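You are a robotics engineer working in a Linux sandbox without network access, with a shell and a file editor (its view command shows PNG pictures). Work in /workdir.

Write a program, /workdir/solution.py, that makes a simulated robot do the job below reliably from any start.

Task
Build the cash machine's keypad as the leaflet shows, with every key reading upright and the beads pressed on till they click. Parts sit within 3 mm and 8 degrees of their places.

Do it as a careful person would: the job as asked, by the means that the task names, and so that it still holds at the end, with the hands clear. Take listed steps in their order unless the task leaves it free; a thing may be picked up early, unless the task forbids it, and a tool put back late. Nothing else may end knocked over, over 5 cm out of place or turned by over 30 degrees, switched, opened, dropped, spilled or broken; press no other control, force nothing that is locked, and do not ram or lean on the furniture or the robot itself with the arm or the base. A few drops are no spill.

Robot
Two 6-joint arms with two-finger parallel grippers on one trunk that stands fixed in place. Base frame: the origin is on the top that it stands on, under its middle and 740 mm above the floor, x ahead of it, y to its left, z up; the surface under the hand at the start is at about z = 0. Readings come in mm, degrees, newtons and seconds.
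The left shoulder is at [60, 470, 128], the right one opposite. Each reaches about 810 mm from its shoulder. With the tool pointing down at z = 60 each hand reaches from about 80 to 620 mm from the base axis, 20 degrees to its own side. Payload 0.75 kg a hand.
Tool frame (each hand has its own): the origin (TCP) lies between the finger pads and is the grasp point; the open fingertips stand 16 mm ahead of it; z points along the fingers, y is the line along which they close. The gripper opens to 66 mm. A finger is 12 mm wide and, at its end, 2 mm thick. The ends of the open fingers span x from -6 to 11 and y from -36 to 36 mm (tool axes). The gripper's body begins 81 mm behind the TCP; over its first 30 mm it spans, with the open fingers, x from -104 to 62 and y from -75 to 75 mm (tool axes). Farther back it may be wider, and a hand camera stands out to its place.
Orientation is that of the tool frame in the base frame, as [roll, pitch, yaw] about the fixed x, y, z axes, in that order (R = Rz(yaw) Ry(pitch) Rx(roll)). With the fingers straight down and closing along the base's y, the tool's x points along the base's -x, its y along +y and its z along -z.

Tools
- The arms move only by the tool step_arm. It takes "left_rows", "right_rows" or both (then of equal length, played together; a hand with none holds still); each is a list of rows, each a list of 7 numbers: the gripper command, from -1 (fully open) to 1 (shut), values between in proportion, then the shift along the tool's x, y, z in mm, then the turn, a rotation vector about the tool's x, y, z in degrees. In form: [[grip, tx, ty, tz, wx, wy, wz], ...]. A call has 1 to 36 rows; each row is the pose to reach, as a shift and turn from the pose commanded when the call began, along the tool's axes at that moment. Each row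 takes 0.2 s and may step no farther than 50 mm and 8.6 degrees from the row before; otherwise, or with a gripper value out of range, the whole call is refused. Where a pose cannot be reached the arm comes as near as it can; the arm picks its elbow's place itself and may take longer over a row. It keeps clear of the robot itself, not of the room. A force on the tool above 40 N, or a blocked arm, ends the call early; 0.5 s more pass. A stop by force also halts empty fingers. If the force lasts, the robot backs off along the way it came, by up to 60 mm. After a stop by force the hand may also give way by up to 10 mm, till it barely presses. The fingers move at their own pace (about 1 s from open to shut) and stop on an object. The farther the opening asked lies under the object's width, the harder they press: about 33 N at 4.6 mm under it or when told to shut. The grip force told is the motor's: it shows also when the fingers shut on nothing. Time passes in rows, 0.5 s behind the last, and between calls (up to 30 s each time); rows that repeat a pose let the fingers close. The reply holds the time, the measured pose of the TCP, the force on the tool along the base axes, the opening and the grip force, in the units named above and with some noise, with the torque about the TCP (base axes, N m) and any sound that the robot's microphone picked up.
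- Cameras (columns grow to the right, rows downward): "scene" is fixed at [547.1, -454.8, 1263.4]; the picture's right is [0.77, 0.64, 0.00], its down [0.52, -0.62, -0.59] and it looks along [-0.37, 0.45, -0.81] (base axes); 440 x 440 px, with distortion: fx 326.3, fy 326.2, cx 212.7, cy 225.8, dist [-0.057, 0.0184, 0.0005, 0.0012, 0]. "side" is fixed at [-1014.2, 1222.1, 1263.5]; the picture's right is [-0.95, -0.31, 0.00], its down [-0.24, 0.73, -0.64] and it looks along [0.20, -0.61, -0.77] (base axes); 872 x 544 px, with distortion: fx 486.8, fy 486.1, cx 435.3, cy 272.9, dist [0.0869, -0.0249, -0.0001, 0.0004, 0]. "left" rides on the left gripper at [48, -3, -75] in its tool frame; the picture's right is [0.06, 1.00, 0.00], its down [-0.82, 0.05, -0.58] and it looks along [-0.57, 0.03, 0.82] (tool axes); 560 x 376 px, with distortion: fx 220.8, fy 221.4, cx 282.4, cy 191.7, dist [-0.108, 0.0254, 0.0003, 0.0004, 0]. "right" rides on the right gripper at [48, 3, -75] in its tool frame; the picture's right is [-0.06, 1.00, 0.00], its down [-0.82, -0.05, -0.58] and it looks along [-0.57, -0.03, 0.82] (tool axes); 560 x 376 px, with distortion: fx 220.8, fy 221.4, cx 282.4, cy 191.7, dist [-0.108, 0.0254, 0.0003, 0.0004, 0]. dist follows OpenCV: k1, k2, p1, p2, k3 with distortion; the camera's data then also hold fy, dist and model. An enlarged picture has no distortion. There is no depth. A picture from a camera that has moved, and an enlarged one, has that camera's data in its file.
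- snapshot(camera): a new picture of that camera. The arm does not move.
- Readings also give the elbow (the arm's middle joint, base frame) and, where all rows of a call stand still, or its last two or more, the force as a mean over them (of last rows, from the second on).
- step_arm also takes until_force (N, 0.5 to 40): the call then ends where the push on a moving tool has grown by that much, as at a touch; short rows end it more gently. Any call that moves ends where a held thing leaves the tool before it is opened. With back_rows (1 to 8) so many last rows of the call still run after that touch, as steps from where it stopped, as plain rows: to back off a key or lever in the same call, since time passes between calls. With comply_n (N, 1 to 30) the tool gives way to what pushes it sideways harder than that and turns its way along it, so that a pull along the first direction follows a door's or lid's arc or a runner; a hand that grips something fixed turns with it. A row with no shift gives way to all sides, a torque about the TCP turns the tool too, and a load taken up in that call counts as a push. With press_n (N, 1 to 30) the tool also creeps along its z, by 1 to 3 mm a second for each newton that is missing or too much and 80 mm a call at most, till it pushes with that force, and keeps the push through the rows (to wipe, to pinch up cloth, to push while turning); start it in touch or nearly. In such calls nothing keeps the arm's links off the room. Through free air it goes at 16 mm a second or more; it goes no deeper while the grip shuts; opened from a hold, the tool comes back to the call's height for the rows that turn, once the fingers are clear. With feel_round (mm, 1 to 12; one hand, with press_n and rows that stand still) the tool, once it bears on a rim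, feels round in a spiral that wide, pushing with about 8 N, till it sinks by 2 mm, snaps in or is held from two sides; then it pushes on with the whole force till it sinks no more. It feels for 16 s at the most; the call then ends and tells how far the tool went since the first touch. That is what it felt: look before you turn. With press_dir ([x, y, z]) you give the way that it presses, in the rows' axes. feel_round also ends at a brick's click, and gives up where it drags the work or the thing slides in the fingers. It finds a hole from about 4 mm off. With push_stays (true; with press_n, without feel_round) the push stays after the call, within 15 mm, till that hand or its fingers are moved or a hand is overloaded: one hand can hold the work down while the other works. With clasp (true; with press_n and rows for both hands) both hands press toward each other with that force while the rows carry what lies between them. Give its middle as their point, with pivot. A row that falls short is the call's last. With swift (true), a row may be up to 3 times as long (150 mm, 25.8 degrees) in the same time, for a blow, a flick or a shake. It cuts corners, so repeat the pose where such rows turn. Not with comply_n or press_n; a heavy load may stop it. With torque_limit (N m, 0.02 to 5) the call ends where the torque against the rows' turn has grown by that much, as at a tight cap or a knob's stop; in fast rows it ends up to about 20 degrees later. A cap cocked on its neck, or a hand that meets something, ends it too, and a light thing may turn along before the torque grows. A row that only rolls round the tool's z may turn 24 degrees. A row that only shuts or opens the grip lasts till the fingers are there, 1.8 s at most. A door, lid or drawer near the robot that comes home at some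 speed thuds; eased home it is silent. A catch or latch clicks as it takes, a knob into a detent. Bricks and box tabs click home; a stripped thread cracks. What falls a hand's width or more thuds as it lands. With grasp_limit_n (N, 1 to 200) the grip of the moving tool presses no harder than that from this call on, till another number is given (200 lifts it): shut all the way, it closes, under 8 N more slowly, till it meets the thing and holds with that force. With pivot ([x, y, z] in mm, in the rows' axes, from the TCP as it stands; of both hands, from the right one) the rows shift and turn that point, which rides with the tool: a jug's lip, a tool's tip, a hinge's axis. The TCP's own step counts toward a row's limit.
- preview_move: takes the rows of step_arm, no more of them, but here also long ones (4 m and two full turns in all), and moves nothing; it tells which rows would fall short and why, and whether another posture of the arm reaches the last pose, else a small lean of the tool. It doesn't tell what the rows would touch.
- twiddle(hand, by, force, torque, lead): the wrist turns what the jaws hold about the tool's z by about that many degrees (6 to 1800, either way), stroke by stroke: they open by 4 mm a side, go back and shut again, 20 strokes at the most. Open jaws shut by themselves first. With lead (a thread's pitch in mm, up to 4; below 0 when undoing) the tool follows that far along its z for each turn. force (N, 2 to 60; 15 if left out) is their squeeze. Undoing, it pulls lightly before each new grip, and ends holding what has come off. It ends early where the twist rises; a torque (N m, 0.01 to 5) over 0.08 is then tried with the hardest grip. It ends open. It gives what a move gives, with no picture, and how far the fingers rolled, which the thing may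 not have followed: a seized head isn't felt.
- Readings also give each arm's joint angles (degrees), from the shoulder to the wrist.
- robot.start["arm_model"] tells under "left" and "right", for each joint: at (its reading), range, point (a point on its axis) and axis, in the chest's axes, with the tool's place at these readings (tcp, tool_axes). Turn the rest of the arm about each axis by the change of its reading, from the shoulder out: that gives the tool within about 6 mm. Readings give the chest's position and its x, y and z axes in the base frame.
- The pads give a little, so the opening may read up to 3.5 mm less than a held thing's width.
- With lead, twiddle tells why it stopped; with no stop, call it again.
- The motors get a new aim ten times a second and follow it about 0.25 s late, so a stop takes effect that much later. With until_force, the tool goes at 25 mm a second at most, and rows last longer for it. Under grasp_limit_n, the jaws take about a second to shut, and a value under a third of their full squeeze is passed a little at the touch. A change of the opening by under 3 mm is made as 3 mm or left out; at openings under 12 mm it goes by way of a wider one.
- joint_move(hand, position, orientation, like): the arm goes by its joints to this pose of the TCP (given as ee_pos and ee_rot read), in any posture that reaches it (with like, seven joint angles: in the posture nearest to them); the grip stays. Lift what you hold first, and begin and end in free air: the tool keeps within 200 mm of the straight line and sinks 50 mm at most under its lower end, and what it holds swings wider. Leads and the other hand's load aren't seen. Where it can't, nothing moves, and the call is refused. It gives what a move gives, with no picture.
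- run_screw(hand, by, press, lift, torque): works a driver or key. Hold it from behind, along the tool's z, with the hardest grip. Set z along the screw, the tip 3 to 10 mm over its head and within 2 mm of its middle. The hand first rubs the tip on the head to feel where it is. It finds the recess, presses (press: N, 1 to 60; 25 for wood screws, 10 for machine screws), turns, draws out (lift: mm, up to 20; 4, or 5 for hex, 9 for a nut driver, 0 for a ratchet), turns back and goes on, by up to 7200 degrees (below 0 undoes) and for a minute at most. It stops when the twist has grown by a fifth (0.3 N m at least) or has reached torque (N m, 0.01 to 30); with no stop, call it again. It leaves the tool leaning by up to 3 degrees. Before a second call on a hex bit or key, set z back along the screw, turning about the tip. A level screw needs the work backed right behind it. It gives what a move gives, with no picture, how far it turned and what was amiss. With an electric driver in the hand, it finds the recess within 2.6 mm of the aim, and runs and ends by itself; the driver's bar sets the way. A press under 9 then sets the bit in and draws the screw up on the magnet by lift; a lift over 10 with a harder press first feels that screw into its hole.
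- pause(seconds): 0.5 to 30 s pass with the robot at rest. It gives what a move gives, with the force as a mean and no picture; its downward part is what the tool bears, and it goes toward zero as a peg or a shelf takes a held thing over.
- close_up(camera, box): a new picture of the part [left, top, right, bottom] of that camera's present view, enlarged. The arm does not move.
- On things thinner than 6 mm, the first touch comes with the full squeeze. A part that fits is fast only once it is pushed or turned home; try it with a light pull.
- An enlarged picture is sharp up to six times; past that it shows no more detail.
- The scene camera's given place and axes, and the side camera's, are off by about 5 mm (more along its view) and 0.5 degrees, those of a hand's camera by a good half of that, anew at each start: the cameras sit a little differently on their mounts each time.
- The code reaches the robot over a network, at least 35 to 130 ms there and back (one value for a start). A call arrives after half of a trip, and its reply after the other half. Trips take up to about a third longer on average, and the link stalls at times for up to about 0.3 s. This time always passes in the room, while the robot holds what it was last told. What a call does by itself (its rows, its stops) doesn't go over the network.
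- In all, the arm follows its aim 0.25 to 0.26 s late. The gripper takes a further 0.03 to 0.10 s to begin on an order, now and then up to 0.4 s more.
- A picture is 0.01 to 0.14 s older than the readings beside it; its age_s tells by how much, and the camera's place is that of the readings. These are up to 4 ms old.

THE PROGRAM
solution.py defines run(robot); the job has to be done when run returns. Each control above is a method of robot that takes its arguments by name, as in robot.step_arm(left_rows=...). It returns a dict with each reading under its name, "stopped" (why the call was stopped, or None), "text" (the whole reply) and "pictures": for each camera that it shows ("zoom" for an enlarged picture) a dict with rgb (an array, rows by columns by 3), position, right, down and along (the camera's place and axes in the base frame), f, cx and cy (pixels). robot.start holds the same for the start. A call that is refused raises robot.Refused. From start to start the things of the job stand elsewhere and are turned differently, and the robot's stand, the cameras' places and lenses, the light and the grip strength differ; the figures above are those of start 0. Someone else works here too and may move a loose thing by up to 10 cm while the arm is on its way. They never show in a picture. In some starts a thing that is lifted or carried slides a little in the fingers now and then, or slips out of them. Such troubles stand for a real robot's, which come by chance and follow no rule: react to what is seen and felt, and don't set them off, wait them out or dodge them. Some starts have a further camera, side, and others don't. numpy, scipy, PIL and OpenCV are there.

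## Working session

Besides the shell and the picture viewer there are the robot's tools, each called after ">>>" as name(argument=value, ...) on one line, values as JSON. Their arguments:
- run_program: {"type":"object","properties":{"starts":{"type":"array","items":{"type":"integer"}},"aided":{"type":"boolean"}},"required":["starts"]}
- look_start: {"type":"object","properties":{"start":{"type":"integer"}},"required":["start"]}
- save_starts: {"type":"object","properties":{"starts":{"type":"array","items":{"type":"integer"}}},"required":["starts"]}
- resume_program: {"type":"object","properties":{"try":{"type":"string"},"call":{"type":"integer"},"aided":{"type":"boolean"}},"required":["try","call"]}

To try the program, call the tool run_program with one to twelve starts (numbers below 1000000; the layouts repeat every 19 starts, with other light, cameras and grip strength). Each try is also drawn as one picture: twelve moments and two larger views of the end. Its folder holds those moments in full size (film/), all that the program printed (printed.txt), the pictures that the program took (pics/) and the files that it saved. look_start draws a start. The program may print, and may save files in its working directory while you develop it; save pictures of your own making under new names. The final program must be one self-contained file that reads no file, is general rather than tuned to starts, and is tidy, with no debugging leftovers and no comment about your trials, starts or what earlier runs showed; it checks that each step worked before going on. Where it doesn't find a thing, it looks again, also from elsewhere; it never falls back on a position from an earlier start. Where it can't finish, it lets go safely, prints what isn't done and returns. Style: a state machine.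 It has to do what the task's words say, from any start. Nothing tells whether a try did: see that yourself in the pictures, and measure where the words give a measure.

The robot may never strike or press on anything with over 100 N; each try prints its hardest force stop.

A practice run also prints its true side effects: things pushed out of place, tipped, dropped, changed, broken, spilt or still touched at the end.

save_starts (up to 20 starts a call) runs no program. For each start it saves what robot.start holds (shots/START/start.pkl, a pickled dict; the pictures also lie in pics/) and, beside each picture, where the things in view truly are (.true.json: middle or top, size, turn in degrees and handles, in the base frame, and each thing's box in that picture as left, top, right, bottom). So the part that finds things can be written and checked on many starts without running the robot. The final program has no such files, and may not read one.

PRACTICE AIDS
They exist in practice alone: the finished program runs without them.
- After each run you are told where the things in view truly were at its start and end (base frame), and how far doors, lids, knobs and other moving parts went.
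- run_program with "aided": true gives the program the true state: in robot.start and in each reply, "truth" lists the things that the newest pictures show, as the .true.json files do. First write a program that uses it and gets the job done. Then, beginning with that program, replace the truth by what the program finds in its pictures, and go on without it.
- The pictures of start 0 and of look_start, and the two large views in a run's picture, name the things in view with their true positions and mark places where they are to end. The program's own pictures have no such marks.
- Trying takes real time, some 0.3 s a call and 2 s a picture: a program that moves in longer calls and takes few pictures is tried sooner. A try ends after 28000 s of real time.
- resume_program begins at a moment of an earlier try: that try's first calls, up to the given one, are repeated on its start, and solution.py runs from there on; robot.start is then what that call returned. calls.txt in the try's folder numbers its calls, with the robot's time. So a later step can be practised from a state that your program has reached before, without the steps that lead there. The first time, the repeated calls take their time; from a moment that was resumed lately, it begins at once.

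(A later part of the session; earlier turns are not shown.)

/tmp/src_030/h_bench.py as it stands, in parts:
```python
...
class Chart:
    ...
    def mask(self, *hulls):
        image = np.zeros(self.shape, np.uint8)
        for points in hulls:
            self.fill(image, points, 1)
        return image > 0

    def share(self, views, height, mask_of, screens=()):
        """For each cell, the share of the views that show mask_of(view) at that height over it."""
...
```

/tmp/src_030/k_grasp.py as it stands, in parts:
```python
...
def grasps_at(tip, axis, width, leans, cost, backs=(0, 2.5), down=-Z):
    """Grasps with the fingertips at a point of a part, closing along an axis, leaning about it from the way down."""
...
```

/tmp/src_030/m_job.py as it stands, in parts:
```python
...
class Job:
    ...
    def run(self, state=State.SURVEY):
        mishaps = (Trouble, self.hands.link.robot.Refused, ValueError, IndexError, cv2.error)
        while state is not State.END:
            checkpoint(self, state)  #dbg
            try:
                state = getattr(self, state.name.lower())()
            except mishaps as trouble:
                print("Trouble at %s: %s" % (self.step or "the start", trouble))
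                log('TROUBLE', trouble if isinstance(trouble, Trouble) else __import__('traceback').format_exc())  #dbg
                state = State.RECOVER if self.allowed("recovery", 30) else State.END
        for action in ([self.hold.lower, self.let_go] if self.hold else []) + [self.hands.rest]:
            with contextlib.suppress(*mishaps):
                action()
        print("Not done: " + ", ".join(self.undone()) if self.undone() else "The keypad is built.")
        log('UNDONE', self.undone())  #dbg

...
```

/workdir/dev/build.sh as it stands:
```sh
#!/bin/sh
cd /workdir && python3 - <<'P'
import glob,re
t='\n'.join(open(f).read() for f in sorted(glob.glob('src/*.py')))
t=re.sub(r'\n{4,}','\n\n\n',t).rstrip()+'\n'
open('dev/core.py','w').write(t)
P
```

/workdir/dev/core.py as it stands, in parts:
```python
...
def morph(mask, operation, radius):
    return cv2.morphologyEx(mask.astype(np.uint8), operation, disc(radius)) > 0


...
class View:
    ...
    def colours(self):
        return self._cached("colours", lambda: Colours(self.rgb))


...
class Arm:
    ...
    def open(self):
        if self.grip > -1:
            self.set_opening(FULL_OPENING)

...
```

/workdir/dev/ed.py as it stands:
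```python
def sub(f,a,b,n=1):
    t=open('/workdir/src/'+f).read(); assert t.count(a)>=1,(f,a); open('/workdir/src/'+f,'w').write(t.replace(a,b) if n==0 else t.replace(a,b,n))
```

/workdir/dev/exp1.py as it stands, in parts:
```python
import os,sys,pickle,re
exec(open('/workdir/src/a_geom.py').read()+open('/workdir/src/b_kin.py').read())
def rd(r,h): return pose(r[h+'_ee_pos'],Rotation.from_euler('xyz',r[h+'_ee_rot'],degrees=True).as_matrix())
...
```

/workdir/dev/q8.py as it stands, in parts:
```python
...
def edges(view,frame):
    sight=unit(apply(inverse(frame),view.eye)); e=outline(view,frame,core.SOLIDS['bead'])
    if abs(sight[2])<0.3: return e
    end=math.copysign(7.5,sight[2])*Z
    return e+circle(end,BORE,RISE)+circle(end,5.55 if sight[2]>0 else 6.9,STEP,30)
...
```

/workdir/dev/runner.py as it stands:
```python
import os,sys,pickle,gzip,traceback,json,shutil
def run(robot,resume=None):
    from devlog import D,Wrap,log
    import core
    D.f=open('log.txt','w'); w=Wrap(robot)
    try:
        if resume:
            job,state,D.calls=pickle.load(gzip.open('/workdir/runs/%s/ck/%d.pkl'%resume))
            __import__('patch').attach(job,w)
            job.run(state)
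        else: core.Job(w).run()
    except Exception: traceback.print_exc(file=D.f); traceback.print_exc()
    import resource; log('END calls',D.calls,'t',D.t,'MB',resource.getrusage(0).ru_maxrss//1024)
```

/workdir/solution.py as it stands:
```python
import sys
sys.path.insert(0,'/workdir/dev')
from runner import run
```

```bash
cd /workdir; awk '/too low on the stick/{f=1} f{print} /does not go into/{if(f)exit}' runs/032_start235/log.txt | grep -E "move|in hand|miss|settled|down|unslid|==|plate" | cut -c1-130 | head -64; echo; grep -B16 -A3 "cut short" runs/032_start243/log.txt | grep -vE "pic |berth" | cut -c1-200
```

```text
== RECOVER stick call 169 t 233 cpu 32
   unslid 1.00 1.00 [-0.0 0.0 -0.1 0.0 -0.0 0.0]
   in hand [0.5 0.1 -1.0 1.0 0.1 -0.7]
   unslid 1.00 1.00 [0.0 -0.1 -0.1 0.0 0.0 -0.0]
   in hand [0.3 0.1 -1.0 1.0 0.1 -0.6]
== CHOOSE stick call 182 t 249 cpu 33
 move stick right final cost 45.13 lean -30.00 30.05 gaps 7 5 caution 1.00
== PICK stick call 182 t 249 cpu 33
   unslid 0.98 0.94 [-0.3 0.2 -1.1 0.5 1.3 -0.5]
   in hand [0.5 0.3 1.0 -2.1 0.0 0.9]
== SEAT stick call 195 t 269 cpu 34
   plate 0.86 0.34 [0.1 -0.0 0.0 0.4 -0.3 -0.2]
   unslid 0.96 0.96 [-0.1 -0.0 0.1 0.2 -0.0 -0.0]
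   in hand [0.4 0.4 0.9 -1.9 0.0 0.8]
   plate 0.82 0.26 [0.0 -0.0 0.0 0.0 -0.0 -0.0]
   miss [-0.3 0.0 -0.1 0.4 -0.5 -4.8]
   settled [0.2 0.1 0.2 -0.1 -0.0 -0.1]
   down [0.1 0.1 0.3 -0.2 -0.3 -2.3] [7.7 5.2 5.2]
   plate 0.85 0.29 [-0.0 0.0 0.1 0.1 0.1 -0.1]
   unslid 0.95 1.00 [0.1 -0.1 0.0 -0.2 -0.0 -0.1]
   in hand [0.4 0.4 0.9 -2.1 0.0 1.0]
   plate 0.82 0.25 [-0.0 -0.0 0.1 0.1 0.0 0.0]
   miss [-0.2 0.1 -0.0 0.2 -0.0 -1.8]
   settled [-0.2 0.1 -0.0 0.2 -0.0 -1.8]
   down [-0.2 0.1 0.0 -0.5 -0.7 -2.0] [-3.2 -1.8 2.3]
   plate 0.81 0.30 [0.0 0.0 0.0 -0.0 0.2 0.2]
   unslid 0.84 0.40 [1.1 -0.0 0.1 -1.7 0.1 -0.3]
   in hand [1.2 0.6 0.3 -4.1 0.1 2.5]
   plate 0.80 0.26 [0.0 -0.0 0.1 0.0 0.1 0.1]
   miss [-1.1 0.4 0.1 1.7 -0.4 -0.8]
   settled [-0.0 -0.1 0.0 0.7 0.1 0.6]
   down [-0.3 -0.1 -0.2 0.0 -0.5 -1.8] [2.8 1.3 2.8]
   plate 0.81 0.28 [0.0 -0.0 0.1 0.1 0.1 -0.0]
   unslid 0.84 0.56 [0.9 -0.1 0.1 -0.7 0.1 0.0]
   in hand [2.0 0.9 -0.3 -6.0 0.1 3.4]
   plate 0.79 0.25 [-0.0 -0.0 0.1 0.0 -0.0 0.0]
   miss [-1.1 0.5 -0.4 2.7 0.4 -1.2]
   settled [0.2 -0.3 -0.1 -0.3 0.1 1.0]
   down [-0.3 -0.0 -0.0 -2.1 -0.8 -2.1] [7.9 3.7 6.1]
   plate 0.82 0.28 [-0.0 0.0 0.1 -0.1 -0.2 -0.2]
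   unslid 0.85 0.70 [0.0 -0.6 0.1 -0.1 0.0 0.2]
   in hand [2.4 1.8 -0.6 -7.6 0.1 3.9]
   plate 0.80 0.24 [-0.0 0.0 0.1 -0.1 -0.1 -0.0]
   miss [-0.8 1.1 -0.0 -0.3 0.4 -2.7]
   settled [0.1 0.1 0.1 -0.2 -0.4 -0.5]
   down [-0.5 0.1 -0.1 0.7 -0.8 -2.1] [12.6 7.8 6.4]
   plate 0.81 0.24 [-0.0 -0.1 0.1 -0.0 0.0 -0.0]
   unslid 0.74 0.40 [2.8 0.1 0.1 -1.3 0.2 -0.7]
   in hand [1.4 3.8 -0.3 -2.8 0.1 0.7]
   plate 0.74 0.24 [-0.0 -0.0 0.2 0.0 -0.0 0.0]
   miss [1.0 1.9 -0.4 -5.0 1.4 -0.2]
   settled [-0.1 -0.1 0.1 0.5 -0.3 0.2]
   plate 0.83 0.27 [0.0 -0.0 0.1 0.0 -0.1 0.3]
   unslid 0.87 0.62 [-0.7 0.1 -0.0 0.0 -0.1 -0.0]
   in hand [0.9 3.6 -0.1 -2.8 0.1 0.7]
   plate 0.81 0.24 [0.0 -0.0 0.1 0.0 -0.0 0.1]
   miss [0.5 -0.2 0.0 0.5 -0.4 0.4]
   settled [0.1 -0.0 -0.0 -0.5 -0.1 -2.7]
   down [-0.4 -0.1 0.3 -0.7 -1.5 -2.0] [0.4 -1.3 4.0]
   plate 0.83 0.28 [0.0 -0.0 0.1 -0.0 -0.2 -0.1]
   unslid 0.86 0.60 [-0.4 0.0 -0.0 0.2 -0.1 -0.0]
   in hand [0.6 3.6 0.1 -2.6 0.1 0.6]
   plate 0.80 0.24 [0.0 -0.0 0.2 -0.0 -0.1 -0.0]
   miss [0.2 -0.1 -0.1 -0.5 -0.7 0.2]

   err right 0 2 [-0.6 0.7 1.5 4.0 1.5 -3.3] [-1.7 0.2 -1.1]
   err right 0 2 [-0.1 0.6 -1.8 -0.7 1.1 0.1] [0.8 0.1 0.4]
   at grasp [-0.0 -0.0 0.0 0.8 0.1 0.4]
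   shut 47.40 48.80
   err right 0 4 [-0.4 0.2 1.9 0.8 -0.7 -0.4] [-0.9 -0.4 -1.0]
   plate 0.00 0.00 [0.0 0.0 0.0 0.0 0.0 0.0]
   glance right False [0.0 0.0 0.0 0.0 0.0 0.0] [21.0 10.0 111.0 3.0 59.0 112.0]
   refit frame 0.81 0.49 0.95 [-0.1 0.1 0.1 -0.2 0.1 -0.2]
   in hand [0.1 -0.1 -0.1 0.1 -0.1 0.6]
== SEAT frame call 281 t 422 cpu 48
   err right 0 2 [0.0 -0.0 1.5 0.9 0.5 -0.4] [-1.1 -0.1 -0.7]
   STOPPED stopped in row 8 (right hand): the held thing left the tool; the commanded pose is now the measured one
   TEXT ['stopped in row 8 (right hand): the held thing left the tool; the commanded pose is now the measured one']
TROUBLE a move of the right arm was cut short
== RECOVER frame call 283 t 427 cpu 48
   recover 0.00 [384.9 -165.8 80.9]
   err right 0 7 [-0.2 3.1 2.3 -0.2 -3.2 -0.2] [0.2 -0.1 -3.5]
```

```bash
cd /workdir; cat > dev/q34.py <<'E'
import glob,re,sys
for f in sorted(sum((glob.glob('/workdir/runs/%s_start*/log.txt'%r) for r in sys.argv[2:]),[])):
    L=open(f).read().split('\n'); mv=None; cur=None
    for l in L:
        if l.startswith(' move '): mv=l.split()
        if l.startswith('=='):
            if cur is not None and (len(cur)>2 or not cur or abs(float(mv0[7]))>15): print(f.split('/')[-2][2:],mv0[2][0],'lean',mv0[7],'n',len(cur),' '.join(cur[:9]),'->',l.split()[1])
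            cur=[] if l.startswith('== SEAT '+sys.argv[1]) else None; mv0=mv
        if cur is not None and l.startswith('   down'):
            a=re.findall(r'\[(.*?)\]',l); cur.append(a[0].split()[5]+'/'+a[1].split()[2].split('.')[0])
E
python3 dev/q34.py stick 025 028 029 030 032
```

```text
5_start205 r lean 20.00 n 1 0.6/2 -> CHECK
5_start209 l lean 0.00 n 3 -1.8/5 -2.4/2 -0.3/-1 -> CHECK
5_start214 r lean -20.00 n 7 -2.2/1 -1.8/5 -1.8/6 -2.1/5 -2.1/8 -1.5/2 0.5/5 -> CHECK
5_start215 l lean -20.00 n 1 0.2/3 -> CHECK
5_start216 r lean 30.00 n 1 1.1/2 -> CHECK
8_start1 r lean 10.00 n 0  -> RECOVER
8_start10 l lean 0.00 n 3 -2.7/-0 -1.9/0 0.6/1 -> CHECK
8_start217 r lean -20.00 n 16 -2.8/3 -2.2/4 -2.3/3 -2.2/5 -2.7/5 -3.1/4 -2.2/5 -2.9/3 -2.2/4 -> RECOVER
8_start3 r lean 10.00 n 0  -> RECOVER
8_start5 r lean -20.00 n 0  -> RECOVER
8_start5 r lean 0.00 n 7 -2.1/6 -2.2/6 -2.3/5 -2.1/7 -1.9/1 -2.4/4 1.0/-0 -> CHECK
8_start8 r lean -20.00 n 0  -> RECOVER
9_start14 r lean 20.00 n 2 -1.7/5 0.8/1 -> CHECK
9_start15 r lean 20.00 n 0  -> RECOVER
9_start16 r lean 0.00 n 0  -> RECOVER
9_start217 r lean -20.00 n 5 -1.9/4 -2.2/3 -2.4/4 -2.5/3 0.6/1 -> CHECK
9_start45 r lean -30.00 n 0  -> RECOVER
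9_start45 r lean 30.00 n 1 -0.1/-1 -> CHECK
0_start222 r lean 0.00 n 0  -> RECOVER
0_start224 r lean -20.00 n 2 -1.4/6 0.4/2 -> CHECK
0_start228 l lean 0.00 n 0  -> RECOVER
0_start228 l lean 0.00 n 3 -2.1/1 -1.7/7 0.6/-0 -> CHECK
0_start231 r lean 10.00 n 0  -> RECOVER
2_start233 r lean -20.00 n 1 0.4/0 -> CHECK
2_start234 r lean 20.00 n 1 1.0/2 -> CHECK
2_start235 r lean 30.00 n 0  -> RECOVER
2_start235 r lean -30.00 n 16 -2.3/5 -2.0/2 -1.8/2 -2.1/6 -2.1/6 -2.0/4 -1.9/4 -2.1/7 -2.2/7 -> RECOVER
2_start243 r lean -20.00 n 1 0.8/4 -> CHECK
2_start245 l lean 10.00 n 6 -2.2/7 -2.2/7 -1.9/5 -1.7/2 -1.9/6 0.8/2 -> CHECK
```

```bash
cd /workdir; cat dev/final.sh; sh dev/final.sh; wc -l solution.py; sed -n 1,22p solution.py; grep -n -E "#" solution.py | grep -v "# ------" | cut -c1-160; grep -n -i -E "\b(log|show|checkpoint)\(|open\(|dbg|devlog|trial|start [0-9]|earlier|truth|pickle|import " solution.py | cut -c1-140; awk 'length>135' solution.py | wc -l
```

```text
#!/bin/sh
# builds the self-contained solution.py
cd /workdir && sh dev/build.sh && grep -v '#dbg$' dev/core.py > solution.py && python3 -c "import ast;ast.parse(open('solution.py').read())" && grep -nE "log\(|show\(|checkpoint|dbg" solution.py | grep -v "np.log\|math.log"; wc solution.py
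256:    def log(self):
  2732  16548 136195 solution.py
2732 solution.py
"""Builds the cardboard keypad: switch, stick, frame, beads and keys, in the leaflet's order."""
import collections
import contextlib
import copy
import enum
import functools
import itertools
import math
import re
from dataclasses import dataclass

import cv2
import numpy as np
from scipy.ndimage import gaussian_filter1d
from scipy.spatial.transform import Rotation

# ---------------------------------------------------------------- geometry (mm, degrees)

X, Y, Z = np.eye(3)


def turn(vector):
919:# The writing on the keys, as 24 rows of 24 bits.
1733:# Room kept beside the hand, under it at the ends of a way and in its middle, and the millimetres a row that this allows.
2:import collections
3:import contextlib
4:import copy
5:import enum
6:import functools
7:import itertools
8:import math
9:import re
10:from dataclasses import dataclass
12:import cv2
13:import numpy as np
14:from scipy.ndimage import gaussian_filter1d
15:from scipy.spatial.transform import Rotation
256:    def log(self):
257:        return self._cached("log", lambda: np.log(self.rgb + 6))
273:        logs = np.log(smooth + 3)
291:    light, weight = np.log(view.rgb.sum(2) + 10), mat.astype(np.float32)
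636:    def open(self):
1857:            arm.open()
1888:            arm.open()
2
```

```bash
cd /workdir; cat src/f_parts.py; sed -n 150,215p src/c_view.py
```

```text
# ---------------------------------------------------------------- the kit (as drawn in the leaflet)

HALF = {"key": (13, 13, 10.5), "cancel": (20, 15, 10.5), "confirm": (26, 15, 10.5), "switch": (10, 10, 6),
        "stick": (15, 9, 7.5), "bead": (8.5, 8.5, 7.5), "frame": (76, 102, 3)}
HALF = {kind: np.array(half, float) for kind, half in HALF.items()}
CORNERS = np.array(list(itertools.product((-1, 1), repeat=3)), float)
TONGUE_MIDDLE, TONGUE_HALF = np.array([-33.5, 0, 8.5]), np.array([48.5, 9, 1])
BASE_TOP = 32.0
FRAME_RACK, FRAME_THICKNESS = 20.0, 6.0
POCKET_MIDDLE, POCKET_HALF = np.array([0, -55.0, 0]), np.array([57.8, 26.9])
POCKET_DEPTH, RECESS_DEPTH = 15.0, 3.0
PEGS = np.array([(62.0, 91, 0), (-62, 91, 0), (0, -92, 0)])
PEG_HEIGHT = 17.0
PLAY = 0.6
KEY_PITCH = 38.0
KEY_SEATS = {str(n + 1): np.array([KEY_PITCH * (1 - n // 3), 66 - KEY_PITCH * (n % 3), 0]) for n in range(9)}
KEY_SEATS.update(confirm=np.array([-25.0, -56, 0]), cancel=np.array([31.0, -56, 0]))
RECESSES = {"switch": np.array([-32.0, -56, -POCKET_DEPTH]), "stick": np.array([32.0, -56, -POCKET_DEPTH])}
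ORDER = ["switch", "stick", "frame", "bead 1", "bead 2", "bead 3", *KEY_SEATS]


def kind_of(name):
    return "key" if name.isdigit() else name.split()[0]


def seat_of(name):
    """Pose of a seated part in the base's frame."""
    kind = kind_of(name)
    if kind == "bead":
        floor = PEGS[int(name[-1]) - 1] + Z * FRAME_THICKNESS
    elif name in RECESSES:
        floor = RECESSES[name] - Z * RECESS_DEPTH
    else:
        floor = KEY_SEATS.get(name, 0 * Z)
    return pose(floor + Z * HALF[kind][2])


def ring(radius, height, count=12):
    return circle(Z * height, radius, LINE, count).points


def rounded(half, radius, height):
    """A level rectangle with rounded corners."""
    return np.array([(*(corner[:2] * (half[:2] - radius + radius * np.array([math.cos(t), math.sin(t)]))), height)
                     for corner in CORNERS[::2] for t in np.radians([0, 45, 90])])


def block(half, radius, chamfer, rise):
    """A block with rounded corners whose lower edges are taken off."""
    return np.concatenate([rounded(half, radius, half[2]), rounded(half, radius, rise - half[2]),
                           rounded(half - chamfer, max(radius - chamfer, 0.1), -half[2])])


SOLIDS = {kind: [block(HALF[kind], 3.0, 0.8, 2.5)] for kind in ("key", "cancel", "confirm")}
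SOLIDS["frame"] = [block(HALF["frame"], 3.0, 0.0, 1.0)]
SOLIDS["switch"] = [block(HALF["switch"], 0.8, 0.7, 0.8), np.r_[ring(6, 6), ring(6, 9)]]
SOLIDS["stick"] = [CORNERS * HALF["stick"], TONGUE_MIDDLE + np.concatenate(
    [rounded(TONGUE_HALF, radius, height)[part] for radius, part in ((8.9, np.s_[:6]), (0.1, np.s_[6:])) for height in (-1, 1)])]
SOLIDS["bead"] = [np.concatenate([ring(r, z, 24) for r, z in ((5.55, 7.5), (8.45, 4.5), (8.45, -5.4), (6.9, -7.5))])]
BASE_SOLID = CORNERS * (76, 102, 12) - Z * 12
OVER = pose(axes=turn(X * 180))


@dataclass(eq=False)
class Part:
    """A piece of the kit. Its pose is that of the middle of its block, with z up and x ahead when it is seated."""
    kind: str
    pose: np.ndarray
    name: str = None
    seated: bool = False

    @property
    def place(self):
        return self.pose[:3, 3]

    def solids(self, frame=None):
        return [apply(self.pose if frame is None else frame, solid) for solid in SOLIDS[self.kind]]


def base_edges(view=None, frame=None):
    return rectangle(0 * Z, (76, 102), FALL, 10, 3) + rectangle(POCKET_MIDDLE, POCKET_HALF, RISE, 3)


@functools.cache
def frame_marks():
    edges = rectangle(3 * Z, HALF["frame"][:2], FALL, 10, 3)
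    for name, seat in KEY_SEATS.items():
        edges += rectangle(seat + 3 * Z, HALF[kind_of(name)][:2] + PLAY, RISE, 4, 3)
        if name.isdigit():
            edges += rectangle(seat + 3 * Z, (15, 15), LINE, 4, 3)
    return edges


def frame_edges(view=None, frame=None):
    return frame_marks()
    rays, relief = view.rays(np.c_[columns, rows]), relief[rows, columns]
    camera = view.camera
    for absolute in (False,) * 4 + (True,) * 3:
        world = rays @ camera[:3, :3].T
        sink = np.maximum(-world[:, 2], 1e-3)
        depth = (camera[2, 3] - MAT_TOP) / sink
        sharp = depth / view.focal[0] * np.linalg.norm(world, axis=1) / sink < 2.6
        if sharp.sum() < 1500:
            return None
        spots = (camera[:2, 3] + world[:, :2] * depth[:, None])[sharp]
        design, misses, trust = _grid_equations(camera, spots, relief[sharp], absolute)
        if len(misses) < 100:
            return None
        weights = trust ** 2
        for spread in (2.0, 1.0, 0.5, 0.3, 0.3):
            normal = design.T @ (design * weights[:, None]) + np.diag([0.3] * 3 + [1e-3, 1e-3, 1e-2])
            step = np.linalg.solve(normal, design.T @ (weights * misses))
            left = misses - design @ step
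            weights = trust ** 2 / (1 + (left / spread) ** 2) ** 2
        camera = nudged(camera, step)
    if np.mean(np.abs(left) < 0.5) < 0.75:
        return None
    heavy = []
    for values in spots.T:
        line = np.round(values / GRID)
        near = np.abs(values - GRID * line) < 1
        index = line[near].astype(int) % 5
        strength = np.bincount(index, relief[sharp][near], 5) / (np.bincount(index, None, 5) + 20)
        second, best = np.sort(strength)[-2:]
        heavy.append(GRID * np.argmax(strength) if second < 0.85 * best else None)
    return camera, 70 * np.linalg.inv(normal), heavy


def _grid_equations(camera, spots, relief, absolute):
    """Linear equations for a camera step from the local phase of the ruling in 5 mm cells."""
    cells = ((spots - spots.min(0)) / 5).astype(int)
    shape = cells.max(0) + 1
    index = cells[:, 0] * shape[1] + cells[:, 1]

    def gather(values):
        sums = np.bincount(index, values, shape.prod()).reshape(shape)
        return cv2.GaussianBlur(sums, (0, 0), 1.5, borderType=cv2.BORDER_CONSTANT)

    wave = 2 * np.pi / GRID
    count = gather(np.ones(len(relief))) + 1e-6
    noise = np.sqrt(gather(relief ** 2) / 28 + 1e-9)
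    arm = np.stack([gather(spots[:, 0]) / count, gather(spots[:, 1]) / count, np.full(shape, MAT_TOP)], -1)
    arm -= camera[:3, 3]
    motion = np.stack([np.radians(np.cross(axis, arm)) for axis in np.eye(3)]
                      + [np.broadcast_to(axis, arm.shape) for axis in np.eye(3)], -1)
    equations = []
    for axis in range(2):
        phasor = gather(relief * np.cos(wave * spots[:, axis])) + 1j * gather(relief * np.sin(wave * spots[:, axis]))
        clear = np.minimum(np.abs(phasor) / noise, 8) * (count > 5)
        slope = motion[..., axis, :] - motion[..., 2, :] * arm[..., axis, None] / arm[..., 2:]
        if absolute:
            use = clear > 2.5
            mean = np.angle((phasor / np.abs(phasor + 1e-12) * clear ** 2)[use].sum())
            equations.append((slope[use], -(np.angle(phasor * np.exp(-1j * mean))[use] + mean) / wave, clear[use]))
            continue
        for a, b in ((np.s_[2:, :], np.s_[:-2, :]), (np.s_[:, 2:], np.s_[:, :-2])):
            both = np.minimum(clear[a], clear[b])
            use = both > 2.5
            equations.append(((slope[a] - slope[b])[use], -np.angle(phasor[a] * phasor[b].conj())[use] / wave, both[use]))
    return [np.concatenate(column) for column in zip(*equations)]
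```

```bash
cd /workdir/dev; cat > /tmp/e4.py <<'E'
from ed import sub
sub('a_geom.py','''"""Builds the cardboard keypad: switch, stick, frame, beads and keys, in the leaflet's order."""''','''"""Builds the cardboard keypad: switch, stick, frame, beads and keys, in the leaflet's order.

The hand cameras do all the seeing. The ruling of the cutting mat tells where a hand truly is, and each part is found
by fitting its edges. The state machine is the class Job at the end of the file:

    SURVEY -> CHOOSE -> PICK -> SEAT (-> PRESS) -> CHECK (-> DIAGNOSE) -> CHOOSE ... -> REVIEW -> END

STAGE takes the place of SEAT where a part has to be turned or handed over, and a step that fails leads to RECOVER.
"""''')
sub('m_job.py','''        mishaps = (Trouble, self.hands.link.robot.Refused, ValueError, IndexError, cv2.error)
''','''        """Steps through the states. However the job ends, the hands let go and are parked."""
''')
sub('m_job.py','except mishaps as trouble:','except Exception as trouble:')
sub('m_job.py','with contextlib.suppress(*mishaps):','with contextlib.suppress(Exception):')
E
PYTHONPATH=. python3 /tmp/e4.py; cd ..; sh dev/final.sh; awk 'length>135{print FILENAME":"NR": "$0}' solution.py; cat src/e_edges.py | grep -n '"""'; python3 -m pyflakes solution.py 2>/dev/null | head; grep -n "self.robot\b\|link.robot" solution.py
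```

```text
264:    def log(self):
  2740  16642 136620 solution.py
solution.py:1631:         red = (self.chart.share(views, height, lambda view: view.colours.red) > 0.4) & ~morph(self.chart.mask(*known), cv2.MORPH_DILATE, 1)
solution.py:1967:         grasps = [grasp for axis in (X, Y) for grasp in grasps_at(0.5 * Z, axis, 2 * half @ axis, leans, 0.3 * (half @ axis - half[1]))]
9:    """Points on curves of a body, with the direction across each curve and what is seen there:
10:    a dark LINE, a FALL or RISE of brightness in that direction, or any STEP of colour."""
32:    """The straight sides of a level rectangle; across points outward."""
47:    """Searches across each edge point. Returns rows of equations for a step of the pose (right side in mm),
48:    which points found an edge, and which were in sight."""
94:    """Moves a pose until its edges lie on those of the pictures. edges_of(view, pose) gives the visible
95:    edges; prior is the covariance (or the spreads) of the pose about the anchor, or about where it starts."""
113:    """The best of the fits that start at a pose, searching far and near, and at these steps from it;
114:    one with enough support ends the search."""
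126:    """The outline that the fingertips show to their camera."""
139:    """Corrects the camera's place on the hand by where it sees the open fingers; returns whether it could."""
500:        self.robot = robot
504:        reply = getattr(self.robot, control)(**arguments)
```

```bash
cd /workdir/dev; cat > /tmp/e5.py <<'E'
from ed import sub
sub('h_bench.py','''        red = (self.chart.share(views, height, lambda view: view.colours.red) > 0.4) & ~morph(self.chart.mask(*known), cv2.MORPH_DILATE, 1)
''','''        red = self.chart.share(views, height, lambda view: view.colours.red) > 0.4
        red &= ~morph(self.chart.mask(*known), cv2.MORPH_DILATE, 1)
''')
sub('k_grasp.py','''        grasps = [grasp for axis in (X, Y) for grasp in grasps_at(0.5 * Z, axis, 2 * half @ axis, leans, 0.3 * (half @ axis - half[1]))]
''','''        grasps = [grasp for axis in (X, Y)
                  for grasp in grasps_at(0.5 * Z, axis, 2 * half @ axis, leans, 0.3 * (half @ axis - half[1]))]
''')
E
PYTHONPATH=. python3 /tmp/e5.py; cd ..; sh dev/final.sh; cd dev; python3 lint.py ../solution.py | grep -v "unused local"; cd ..; python3 - <<'E'
import symtable,builtins,ast
src=open('solution.py').read()
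import importlib.util
spec=importlib.util.spec_from_file_location('solution','solution.py'); m=importlib.util.module_from_spec(spec)
import sys; sys.modules['solution']=m; spec.loader.exec_module(m)
def walk(t):
    for s in t.get_symbols():
        if s.is_global() and s.is_referenced() and not hasattr(m,s.get_name()) and not hasattr(builtins,s.get_name()): print('undefined',s.get_name(),t.get_name())
    for c in t.get_children(): walk(c)
walk(symtable.symtable(src,'s','exec')); print('ok')
E
rm -rf /tmp/src_033; cp -r src /tmp/src_033; cp solution.py /tmp/solution_033.py
```

```text
264:    def log(self):
  2742  16643 136649 solution.py
unused globals ['run']
unused attrs ['check', 'choose', 'diagnose', 'press', 'recover', 'review', 'seat', 'stage']
self attrs never set []
undefined kind top
undefined half top
undefined n top
undefined radius top
undefined part top
undefined height top
undefined r top
undefined z top
undefined way top
ok
```

>>> run_program(starts=[251,253,254,255,257,258,760,761,762,763,765,769])

```text
start 251: the program ran to its end; ended at 1407 s after 1027 calls; force stops 0; side effects: none; picture: runs/033_start251/film.png
truly, at the start (base frame, mm): push switch middle [441.0, 75.0, 16.0], turned 81.0 degrees; spring stick middle [407.0, 115.0, 16.0], turned -90.0 degrees; key frame middle [400.0, -365.0, 23.0], turned -90.0 degrees; number one key middle [240.0, 276.0, 19.0], turned 61.0 degrees; number two key middle [167.0, -147.0, 11.0], turned 152.0 degrees; number three key middle [332.0, 45.0, 19.0], turned -4.0 degrees; number four key middle [333.0, 261.0, 19.0], turned 80.0 degrees; number five key middle [225.0, -387.0, 19.0], turned -112.0 degrees; number six key middle [399.0, 194.0, 19.0], turned -87.0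 degrees; number seven key middle [166.0, -241.0, 11.0], turned -68.0 degrees; number eight key middle [465.0, 187.0, 19.0], turned 116.0 degrees; number nine key middle [453.0, 0.0, 19.0], turned 129.0 degrees; cancel key middle [311.0, 108.0, 19.0], turned -176.0 degrees; confirm key middle [234.0, -444.0, 19.0], turned -62.0 degrees; red bead middle [449.0, -211.0, 16.0], turned -119.0 degrees; red bead middle [518.0, -337.0, 8.0], turned 88.0 degrees
truly, at the end (base frame, mm): push switch middle [299.0, -165.0, 22.0], turned 0.0 degrees; spring stick middle [330.0, -165.0, 22.0], turned -90.0 degrees; key frame middle [331.0, -110.0, 35.0], turned -90.0 degrees; number one key middle [369.0, -44.0, 43.0], turned -90.0 degrees; number two key middle [370.0, -82.0, 43.0], turned -90.0 degrees; number three key middle [369.0, -120.0, 43.0], turned -90.0 degrees; number four key middle [332.0, -44.0, 43.0], turned -90.0 degrees; number five key middle [331.0, -81.0, 43.0], turned -90.0 degrees; number six key middle [331.0, -120.0, 43.0], turned -90.0 degrees; number seven key middle [293.0, -44.0, 43.0], turned -90.0 degrees; number eight key middle [293.0, -81.0, 43.0], turned -90.0 degrees; number nine key middle [294.0, -119.0, 43.0], turned -90.0 degrees; cancel key middle [361.0, -166.0, 41.0], turned -90.0 degrees; confirm key middle [305.0, -165.0, 41.0], turned -90.0 degrees; red bead middle [393.0, -20.0, 46.0], turned -174.0 degrees; red bead middle [330.0, -202.0, 46.0], turned 93.0 degrees
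The keypad is built.

start 253: the program ran to its end; ended at 1217 s after 911 calls; force stops 0; side effects: none; picture: runs/033_start253/film.png
truly, at the start (base frame, mm): push switch middle [359.0, 163.0, 16.0], turned -92.0 degrees; spring stick middle [357.0, 215.0, 16.0], turned -90.0 degrees; key frame middle [350.0, -265.0, 23.0], turned -90.0 degrees; number one key middle [287.0, 374.0, 19.0], turned -84.0 degrees; number two key middle [154.0, -227.0, 15.0], turned -90.0 degrees; number three key middle [228.0, 391.0, 16.0], turned 155.0 degrees; number four key middle [151.0, 150.0, 15.0], turned -161.0 degrees; number five key middle [233.0, -278.0, 19.0], turned -60.0 degrees; number six key middle [149.0, 215.0, 14.0], turned -38.0 degrees; number seven key middle [122.0, -129.0, 11.0], turned -148.0 degrees; number eight key middle [364.0, 394.0, 15.0], turned 110.0 degrees; number nine key middle [290.0, 155.0, 19.0], turned -76.0 degrees; cancel key middle [438.0, 353.0, 19.0], turned 101.0 degrees; confirm key middle [190.0, -362.0, 19.0], turned -140.0 degrees; red bead middle [441.0, 187.0, 16.0], turned 173.0 degrees; red bead middle [444.0, -8.0, 16.0], turned -30.0 degrees
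truly, at the end (base frame, mm): push switch middle [248.0, -66.0, 22.0], turned -90.0 degrees; spring stick middle [279.0, -65.0, 22.0], turned -90.0 degrees; key frame middle [280.0, -10.0, 35.0], turned -90.0 degrees; number one key middle [318.0, 57.0, 43.0], turned -90.0 degrees; number two key middle [318.0, 19.0, 43.0], turned -90.0 degrees; number three key middle [318.0, -19.0, 43.0], turned -90.0 degrees; number four key middle [280.0, 57.0, 43.0], turned -90.0 degrees; number five key middle [281.0, 19.0, 43.0], turned -90.0 degrees; number six key middle [280.0, -20.0, 43.0], turned -90.0 degrees; number seven key middle [242.0, 57.0, 43.0], turned -90.0 degrees; number eight key middle [243.0, 18.0, 43.0], turned -90.0 degrees; number nine key middle [241.0, -19.0, 43.0], turned -90.0 degrees; cancel key middle [311.0, -66.0, 41.0], turned -90.0 degrees; confirm key middle [255.0, -66.0, 41.0], turned -90.0 degrees; red bead middle [342.0, 80.0, 46.0], turned 128.0 degrees; red bead middle [280.0, -101.0, 46.0], turned -36.0 degrees
The keypad is built.

start 254: the program ran to its end; ended at 1269 s after 932 calls; force stops 0; side effects: none; picture: runs/033_start254/film.png
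truly, at the start (base frame, mm): push switch middle [484.0, -167.0, 16.0], turned 130.0 degrees; spring stick middle [498.0, 70.0, 16.0], turned 163.0 degrees; key frame middle [400.0, -365.0, 23.0], turned -90.0 degrees; number one key middle [393.0, 128.0, 19.0], turned 4.0 degrees; number two key middle [138.0, -289.0, 11.0], turned -32.0 degrees; number three key middle [205.0, 167.0, 15.0], turned 16.0 degrees; number four key middle [407.0, 230.0, 19.0], turned 113.0 degrees; number five key middle [266.0, -446.0, 19.0], turned 42.0 degrees; number six key middle [456.0, 185.0, 19.0], turned -50.0 degrees; number seven key middle [67.0, -132.0, 11.0], turned -152.0 degrees; number eight key middle [209.0, 83.0, 17.0], turned -131.0 degrees; number nine key middle [446.0, -233.0, 19.0], turned 73.0 degrees; cancel key middle [238.0, 287.0, 17.0], turned 164.0 degrees; confirm key middle [204.0, -478.0, 16.0], turned -150.0 degrees; red bead middle [351.0, 47.0, 16.0], turned 140.0 degrees; red bead middle [487.0, -100.0, 16.0], turned 86.0 degrees
truly, at the end (base frame, mm): spring stick middle [330.0, -165.0, 22.0], turned -90.0 degrees; key frame middle [331.0, -110.0, 35.0], turned -90.0 degrees; number one key middle [370.0, -44.0, 43.0], turned -90.0 degrees; number two key middle [370.0, -82.0, 43.0], turned -90.0 degrees; number three key middle [369.0, -119.0, 43.0], turned -90.0 degrees; number four key middle [332.0, -44.0, 43.0], turned -90.0 degrees; number five key middle [332.0, -81.0, 43.0], turned -90.0 degrees; number six key middle [332.0, -119.0, 43.0], turned -90.0 degrees; number seven key middle [294.0, -43.0, 43.0], turned -90.0 degrees; number eight key middle [293.0, -82.0, 43.0], turned -90.0 degrees; number nine key middle [293.0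, -119.0, 43.0], turned -90.0 degrees; cancel key middle [362.0, -166.0, 41.0], turned -90.0 degrees; confirm key middle [306.0, -166.0, 41.0], turned -90.0 degrees; red bead middle [268.0, -19.0, 46.0], turned 100.0 degrees; red bead middle [392.0, -19.0, 46.0], turned 140.0 degrees; red bead middle [331.0, -201.0, 46.0], turned -36.0 degrees
Trouble at stick: something is in the fingers' way
Trouble at stick: something is in the fingers' way
Trouble at stick: something is in the fingers' way
The keypad is built.

start 255: the program ran to its end; ended at 1305 s after 910 calls; force stops 0; side effects: none; picture: runs/033_start255/film.png
truly, at the start (base frame, mm): push switch middle [509.0, 51.0, 11.0], turned -163.0 degrees; spring stick middle [449.0, -13.0, 16.0], turned -2.0 degrees; key frame middle [400.0, -365.0, 23.0], turned -90.0 degrees; number one key middle [325.0, 186.0, 19.0], turned 82.0 degrees; number two key middle [252.0, -250.0, 19.0], turned 68.0 degrees; number three key middle [490.0, 217.0, 19.0], turned -137.0 degrees; number four key middle [236.0, 129.0, 19.0], turned 98.0 degrees; number five key middle [231.0, -346.0, 19.0], turned -92.0 degrees; number six key middle [191.0, 52.0, 13.0], turned 6.0 degrees; number seven key middle [141.0, -304.0, 11.0], turned 16.0 degrees; number eight key middle [261.0, 238.0, 19.0], turned 41.0 degrees; number nine key middle [520.0, -88.0, 13.0], turned -12.0 degrees; cancel key middle [378.0, 245.0, 19.0], turned 0.0 degrees; confirm key middle [209.0, -441.0, 17.0], turned -81.0 degrees; red bead middle [508.0, -178.0, 8.0], turned -148.0 degrees; red bead middle [465.0, -210.0, 16.0], turned -167.0 degrees
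truly, at the end (base frame, mm): push switch middle [299.0, -165.0, 22.0], turned -90.0 degrees; spring stick middle [329.0, -165.0, 22.0], turned -90.0 degrees; key frame middle [330.0, -109.0, 35.0], turned -90.0 degrees; number one key middle [368.0, -43.0, 43.0], turned -90.0 degrees; number two key middle [368.0, -80.0, 43.0], turned -90.0 degrees; number three key middle [368.0, -118.0, 43.0], turned -90.0 degrees; number four key middle [330.0, -42.0, 43.0], turned -90.0 degrees; number five key middle [330.0, -81.0, 43.0], turned -90.0 degrees; number six key middle [330.0, -119.0, 43.0], turned -90.0 degrees; number seven key middle [292.0, -43.0, 43.0], turned -90.0 degrees; number eight key middle [292.0, -80.0, 43.0], turned -90.0 degrees; number nine key middle [293.0, -118.0, 43.0], turned -90.0 degrees; cancel key middle [361.0, -166.0, 41.0], turned -90.0 degrees; confirm key middle [306.0, -164.0, 41.0], turned -90.0 degrees; red bead middle [330.0, -201.0, 46.0], turned 78.0 degrees; red bead middle [393.0, -20.0, 46.0], turned -126.0 degrees
The keypad is built.

start 257: the program ran to its end; ended at 1416 s after 992 calls; force stops 0; side effects: none; picture: runs/033_start257/film.png
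truly, at the start (base frame, mm): push switch middle [513.0, 101.0, 10.0], turned -106.0 degrees; spring stick middle [442.0, 194.0, 16.0], turned -96.0 degrees; key frame middle [400.0, -215.0, 23.0], turned -90.0 degrees; number one key middle [367.0, 425.0, 19.0], turned 176.0 degrees; number two key middle [282.0, -128.0, 19.0], turned 68.0 degrees; number three key middle [273.0, 183.0, 19.0], turned 38.0 degrees; number four key middle [306.0, 293.0, 19.0], turned 24.0 degrees; number five key middle [202.0, -221.0, 14.0], turned -95.0 degrees; number six key middle [312.0, 379.0, 19.0], turned 99.0 degrees; number seven key middle [150.0, -1.0, 11.0], turned -28.0 degrees; number eight key middle [221.0, 319.0, 19.0], turned -53.0 degrees; number nine key middle [520.0, 28.0, 13.0], turned -8.0 degrees; cancel key middle [254.0, 405.0, 19.0], turned 147.0 degrees; confirm key middle [248.0, -317.0, 19.0], turned -128.0 degrees; red bead middle [433.0, -81.0, 16.0], turned 135.0 degrees; red bead middle [504.0, -134.0, 8.0], turned -3.0 degrees
truly, at the end (base frame, mm): push switch middle [298.0, -15.0, 22.0], turned 0.0 degrees; spring stick middle [328.0, -16.0, 22.0], turned -90.0 degrees; key frame middle [330.0, 41.0, 35.0], turned -90.0 degrees; number one key middle [369.0, 108.0, 43.0], turned -90.0 degrees; number two key middle [369.0, 70.0, 43.0], turned -90.0 degrees; number three key middle [369.0, 31.0, 43.0], turned -90.0 degrees; number four key middle [330.0, 108.0, 43.0], turned -90.0 degrees; number five key middle [330.0, 69.0, 43.0], turned -90.0 degrees; number six key middle [331.0, 32.0, 43.0], turned -90.0 degrees; number seven key middle [292.0, 108.0, 43.0], turned -90.0 degrees; number eight key middle [293.0, 69.0, 43.0],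 turned -90.0 degrees; number nine key middle [293.0, 32.0, 43.0], turned -90.0 degrees; cancel key middle [361.0, -15.0, 41.0], turned -90.0 degrees; confirm key middle [305.0, -14.0, 41.0], turned -90.0 degrees; red bead middle [268.0, 131.0, 46.0], turned 111.0 degrees; red bead middle [330.0, -52.0, 46.0], turned -34.0 degrees
The keypad is built.

start 258: the program ran to its end; ended at 1176 s after 863 calls; force stops 0; side effects: none; picture: runs/033_start258/film.png
truly, at the start (base frame, mm): push switch middle [388.0, -172.0, 16.0], turned -164.0 degrees; spring stick middle [358.0, 148.0, 16.0], turned -90.0 degrees; key frame middle [350.0, -315.0, 23.0], turned -90.0 degrees; number one key middle [280.0, 322.0, 19.0], turned -66.0 degrees; number two key middle [89.0, -213.0, 11.0], turned 88.0 degrees; number three key middle [420.0, 252.0, 19.0], turned 95.0 degrees; number four key middle [190.0, 296.0, 19.0], turned 158.0 degrees; number five key middle [220.0, -431.0, 19.0], turned 153.0 degrees; number six key middle [190.0, 175.0, 19.0], turned 37.0 degrees; number seven key middle [239.0, -252.0, 19.0], turned 133.0 degrees; number eight key middle [311.0, 201.0, 19.0], turned -70.0 degrees; number nine key middle [427.0, 51.0, 19.0], turned 11.0 degrees; cancel key middle [260.0, 172.0, 19.0], turned -21.0 degrees; confirm key middle [155.0, -348.0, 16.0], turned -159.0 degrees; red bead middle [466.0, -95.0, 8.0], turned 73.0 degrees; red bead middle [457.0, -133.0, 8.0], turned 66.0 degrees
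truly, at the end (base frame, mm): spring stick middle [280.0, -115.0, 22.0], turned -90.0 degrees; key frame middle [281.0, -60.0, 35.0], turned -90.0 degrees; number one key middle [319.0, 6.0, 43.0], turned -90.0 degrees; number two key middle [319.0, -32.0, 43.0], turned -90.0 degrees; number three key middle [320.0, -70.0, 43.0], turned -90.0 degrees; number four key middle [281.0, 6.0, 43.0], turned -90.0 degrees; number five key middle [282.0, -32.0, 43.0], turned -90.0 degrees; number six key middle [282.0, -70.0, 43.0], turned -90.0 degrees; number seven key middle [244.0, 7.0, 43.0], turned -90.0 degrees; number eight key middle [243.0, -31.0, 43.0], turned -90.0 degrees; number nine key middle [243.0, -69.0, 43.0], turned -90.0 degrees; cancel key middle [312.0, -117.0, 41.0], turned -90.0 degrees; confirm key middle [256.0, -115.0, 41.0], turned -90.0 degrees; red bead middle [280.0, -152.0, 46.0], turned 7.0 degrees; red bead middle [219.0, 30.0, 46.0], turned -144.0 degrees; red bead middle [343.0, 30.0, 46.0], turned -22.0 degrees
Trouble at confirm: a move of the right arm was cut short
The keypad is built.

start 760: the program ran to its end; ended at 1081 s after 788 calls; force stops 0; side effects: none; picture: runs/033_start760/film.png
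truly, at the start (base frame, mm): push switch middle [336.0, 220.0, 16.0], turned -101.0 degrees; spring stick middle [425.0, 252.0, 23.0], turned -102.0 degrees; key frame middle [350.0, -215.0, 23.0], turned -90.0 degrees; number one key middle [205.0, 401.0, 19.0], turned 33.0 degrees; number two key middle [103.0, 18.0, 11.0], turned -165.0 degrees; number three key middle [172.0, 67.0, 19.0], turned 1.0 degrees; number four key middle [458.0, 322.0, 15.0], turned 127.0 degrees; number five key middle [229.0, -210.0, 19.0], turned 42.0 degrees; number six key middle [142.0, 141.0, 13.0], turned 78.0 degrees; number seven key middle [94.0, -117.0, 11.0], turned -172.0 degrees; number eight key middle [331.0, 387.0, 19.0], turned -135.0 degrees; number nine key middle [399.0, 56.0, 19.0], turned 159.0 degrees; cancel key middle [418.0, 418.0, 19.0], turned 44.0 degrees; confirm key middle [169.0, -251.0, 19.0], turned 87.0 degrees; red bead middle [406.0, 205.0, 16.0], turned 13.0 degrees; red bead middle [410.0, 0.0, 16.0], turned 53.0 degrees
truly, at the end (base frame, mm): push switch middle [249.0, -16.0, 22.0], turned 180.0 degrees; spring stick middle [279.0, -16.0, 22.0], turned -90.0 degrees; key frame middle [280.0, 40.0, 35.0], turned -90.0 degrees; number one key middle [319.0, 106.0, 43.0], turned -90.0 degrees; number two key middle [318.0, 68.0, 43.0], turned -90.0 degrees; number three key middle [318.0, 30.0, 43.0], turned -91.0 degrees; number four key middle [281.0, 106.0, 43.0], turned -90.0 degrees; number five key middle [281.0, 68.0, 43.0], turned -90.0 degrees; number six key middle [280.0, 30.0, 43.0], turned -90.0 degrees; number seven key middle [243.0, 106.0, 43.0], turned -90.0 degrees; number eight key middle [242.0, 68.0, 43.0], turned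 -90.0 degrees; number nine key middle [243.0, 31.0, 43.0], turned -90.0 degrees; cancel key middle [311.0, -16.0, 41.0], turned -91.0 degrees; confirm key middle [255.0, -15.0, 41.0], turned -90.0 degrees; red bead middle [343.0, 130.0, 46.0], turned 158.0 degrees; red bead middle [219.0, 130.0, 46.0], turned -97.0 degrees
The keypad is built.

start 761: the simulator could not run this start; take another

start 762: the program ran to its end; ended at 1653 s after 1186 calls; force stops 0; side effects: none; picture: runs/033_start762/film.png
truly, at the start (base frame, mm): push switch middle [429.0, 1.0, 16.0], turned 124.0 degrees; spring stick middle [342.0, 183.0, 16.0], turned -174.0 degrees; key frame middle [350.0, -315.0, 23.0], turned -90.0 degrees; number one key middle [287.0, 205.0, 19.0], turned 48.0 degrees; number two key middle [88.0, -91.0, 11.0], turned 79.0 degrees; number three key middle [275.0, 74.0, 19.0], turned 90.0 degrees; number four key middle [276.0, 356.0, 13.0], turned 159.0 degrees; number five key middle [144.0, -329.0, 13.0], turned -104.0 degrees; number six key middle [138.0, 233.0, 13.0], turned -87.0 degrees; number seven key middle [142.0, -220.0, 13.0], turned -106.0 degrees; number eight key middle [360.0, 377.0, 11.0], turned -18.0 degrees; number nine key middle [459.0, 148.0, 14.0], turned -98.0 degrees; cancel key middle [443.0, 273.0, 19.0], turned 52.0 degrees; confirm key middle [229.0, -424.0, 19.0], turned 71.0 degrees; red bead middle [454.0, -189.0, 8.0], turned -128.0 degrees; red bead middle [415.0, -141.0, 16.0], turned -44.0 degrees
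truly, at the end (base frame, mm): push switch middle [248.0, -116.0, 22.0], turned 0.0 degrees; spring stick middle [279.0, -115.0, 22.0], turned -90.0 degrees; key frame middle [281.0, -59.0, 35.0], turned -90.0 degrees; number one key middle [319.0, 7.0, 43.0], turned -90.0 degrees; number two key middle [319.0, -31.0, 43.0], turned -90.0 degrees; number three key middle [319.0, -69.0, 43.0], turned -90.0 degrees; number four key middle [282.0, 7.0, 43.0], turned -90.0 degrees; number five key middle [281.0, -31.0, 43.0], turned -90.0 degrees; number six key middle [282.0, -69.0, 43.0], turned -90.0 degrees; number seven key middle [243.0, 7.0, 43.0], turned -90.0 degrees; number eight key middle [243.0, -31.0, 43.0], turned -90.0 degrees; number nine key middle [244.0, -69.0, 43.0], turned -90.0 degrees; cancel key middle [312.0, -115.0, 41.0], turned -90.0 degrees; confirm key middle [256.0, -116.0, 41.0], turned -90.0 degrees; red bead middle [280.0, -151.0, 46.0], turned -136.0 degrees; red bead middle [342.0, 31.0, 46.0], turned 110.0 degrees
The keypad is built.

start 763: the program ran to its end; ended at 1067 s after 748 calls; force stops 0; side effects: none; picture: runs/033_start763/film.png
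truly, at the start (base frame, mm): push switch middle [458.0, -4.0, 16.0], turned -109.0 degrees; spring stick middle [406.0, 115.0, 16.0], turned -90.0 degrees; key frame middle [400.0, -365.0, 23.0], turned -90.0 degrees; number one key middle [518.0, 147.0, 13.0], turned 160.0 degrees; number two key middle [138.0, -241.0, 11.0], turned -2.0 degrees; number three key middle [220.0, 55.0, 19.0], turned -172.0 degrees; number four key middle [438.0, 179.0, 19.0], turned -139.0 degrees; number five key middle [270.0, -385.0, 19.0], turned -87.0 degrees; number six key middle [269.0, 164.0, 19.0], turned 20.0 degrees; number seven key middle [139.0, -182.0, 11.0], turned 50.0 degrees; number eight key middle [346.0, 184.0, 19.0], turned 133.0 degrees; number nine key middle [373.0, 70.0, 19.0], turned 84.0 degrees; cancel key middle [211.0, -52.0, 18.0], turned 87.0 degrees; confirm key middle [233.0, -433.0, 19.0], turned 78.0 degrees; red bead middle [514.0, -114.0, 8.0], turned -96.0 degrees; red bead middle [444.0, -128.0, 16.0], turned -139.0 degrees
truly, at the end (base frame, mm): push switch middle [299.0, -165.0, 22.0], turned -180.0 degrees; spring stick middle [329.0, -165.0, 22.0], turned -90.0 degrees; key frame middle [330.0, -110.0, 35.0], turned -90.0 degrees; number one key middle [368.0, -43.0, 43.0], turned -90.0 degrees; number two key middle [367.0, -82.0, 43.0], turned -90.0 degrees; number three key middle [367.0, -119.0, 43.0], turned -90.0 degrees; number four key middle [330.0, -44.0, 43.0], turned -90.0 degrees; number five key middle [330.0, -81.0, 43.0], turned -90.0 degrees; number six key middle [331.0, -119.0, 43.0], turned -90.0 degrees; number seven key middle [292.0, -43.0, 43.0], turned -90.0 degrees; number eight key middle [292.0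, -82.0, 43.0], turned -90.0 degrees; cancel key middle [212.0, -49.0, 19.0], turned 89.0 degrees; confirm key middle [304.0, -166.0, 41.0], turned -90.0 degrees; red bead middle [331.0, -201.0, 46.0], turned 23.0 degrees; red bead middle [393.0, -19.0, 46.0], turned -37.0 degrees; red bead middle [269.0, -19.0, 46.0], turned -87.0 degrees
Trouble at cancel: the fingers sit too low on the cancel
Trouble at cancel: no free way for the right arm
Trouble at cancel: no free way for the right arm
Trouble at cancel: no free way for the right arm
Trouble at cancel: no free way for the right arm
Trouble at cancel: no free way for the right arm
Trouble at cancel: no free way for the right arm
Trouble at cancel: no free way for the right arm
Not done: cancel

start 765: the simulator could not run this start; take another

start 769: the program ran to its end; ended at 1443 s after 995 calls; force stops 0; side effects: none; picture: runs/033_start769/film.png
truly, at the start (base frame, mm): push switch middle [492.0, 29.0, 16.0], turned 20.0 degrees; spring stick middle [407.0, 115.0, 16.0], turned -90.0 degrees; key frame middle [400.0, -365.0, 23.0], turned -90.0 degrees; number one key middle [428.0, 270.0, 19.0], turned -127.0 degrees; number two key middle [173.0, -218.0, 11.0], turned 51.0 degrees; number three key middle [347.0, 291.0, 15.0], turned 1.0 degrees; number four key middle [403.0, 160.0, 19.0], turned 43.0 degrees; number five key middle [206.0, -475.0, 16.0], turned -137.0 degrees; number six key middle [228.0, 179.0, 19.0], turned -180.0 degrees; number seven key middle [108.0, -197.0, 11.0], turned -108.0 degrees; number eight key middle [477.0, 204.0, 19.0], turned 3.0 degrees; number nine key middle [424.0, 56.0, 19.0], turned 89.0 degrees; cancel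 key middle [259.0, 246.0, 19.0], turned 146.0 degrees; confirm key middle [260.0, -359.0, 19.0], turned -136.0 degrees; red bead middle [469.0, 66.0, 16.0], turned 82.0 degrees; red bead middle [388.0, 21.0, 16.0], turned -14.0 degrees
truly, at the end (base frame, mm): push switch middle [299.0, -165.0, 22.0], turned 0.0 degrees; spring stick middle [329.0, -165.0, 22.0], turned -90.0 degrees; key frame middle [331.0, -109.0, 35.0], turned -90.0 degrees; number one key middle [369.0, -43.0, 43.0], turned -90.0 degrees; number two key middle [369.0, -81.0, 43.0], turned -90.0 degrees; number three key middle [369.0, -119.0, 43.0], turned -90.0 degrees; number four key middle [332.0, -43.0, 43.0], turned -90.0 degrees; number five key middle [331.0, -81.0, 43.0], turned -90.0 degrees; number six key middle [332.0, -119.0, 43.0], turned -90.0 degrees; number seven key middle [294.0, -42.0, 43.0], turned -90.0 degrees; number eight key middle [293.0, -80.0, 43.0], turned -90.0 degrees; number nine key middle [293.0, -119.0, 43.0], turned -90.0 degrees; cancel key middle [361.0, -165.0, 41.0], turned -90.0 degrees; confirm key middle [307.0, -164.0, 41.0], turned -90.0 degrees; red bead middle [331.0, -201.0, 46.0], turned -147.0 degrees; red bead middle [269.0, -19.0, 46.0], turned -51.0 degrees
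The keypad is built.
```

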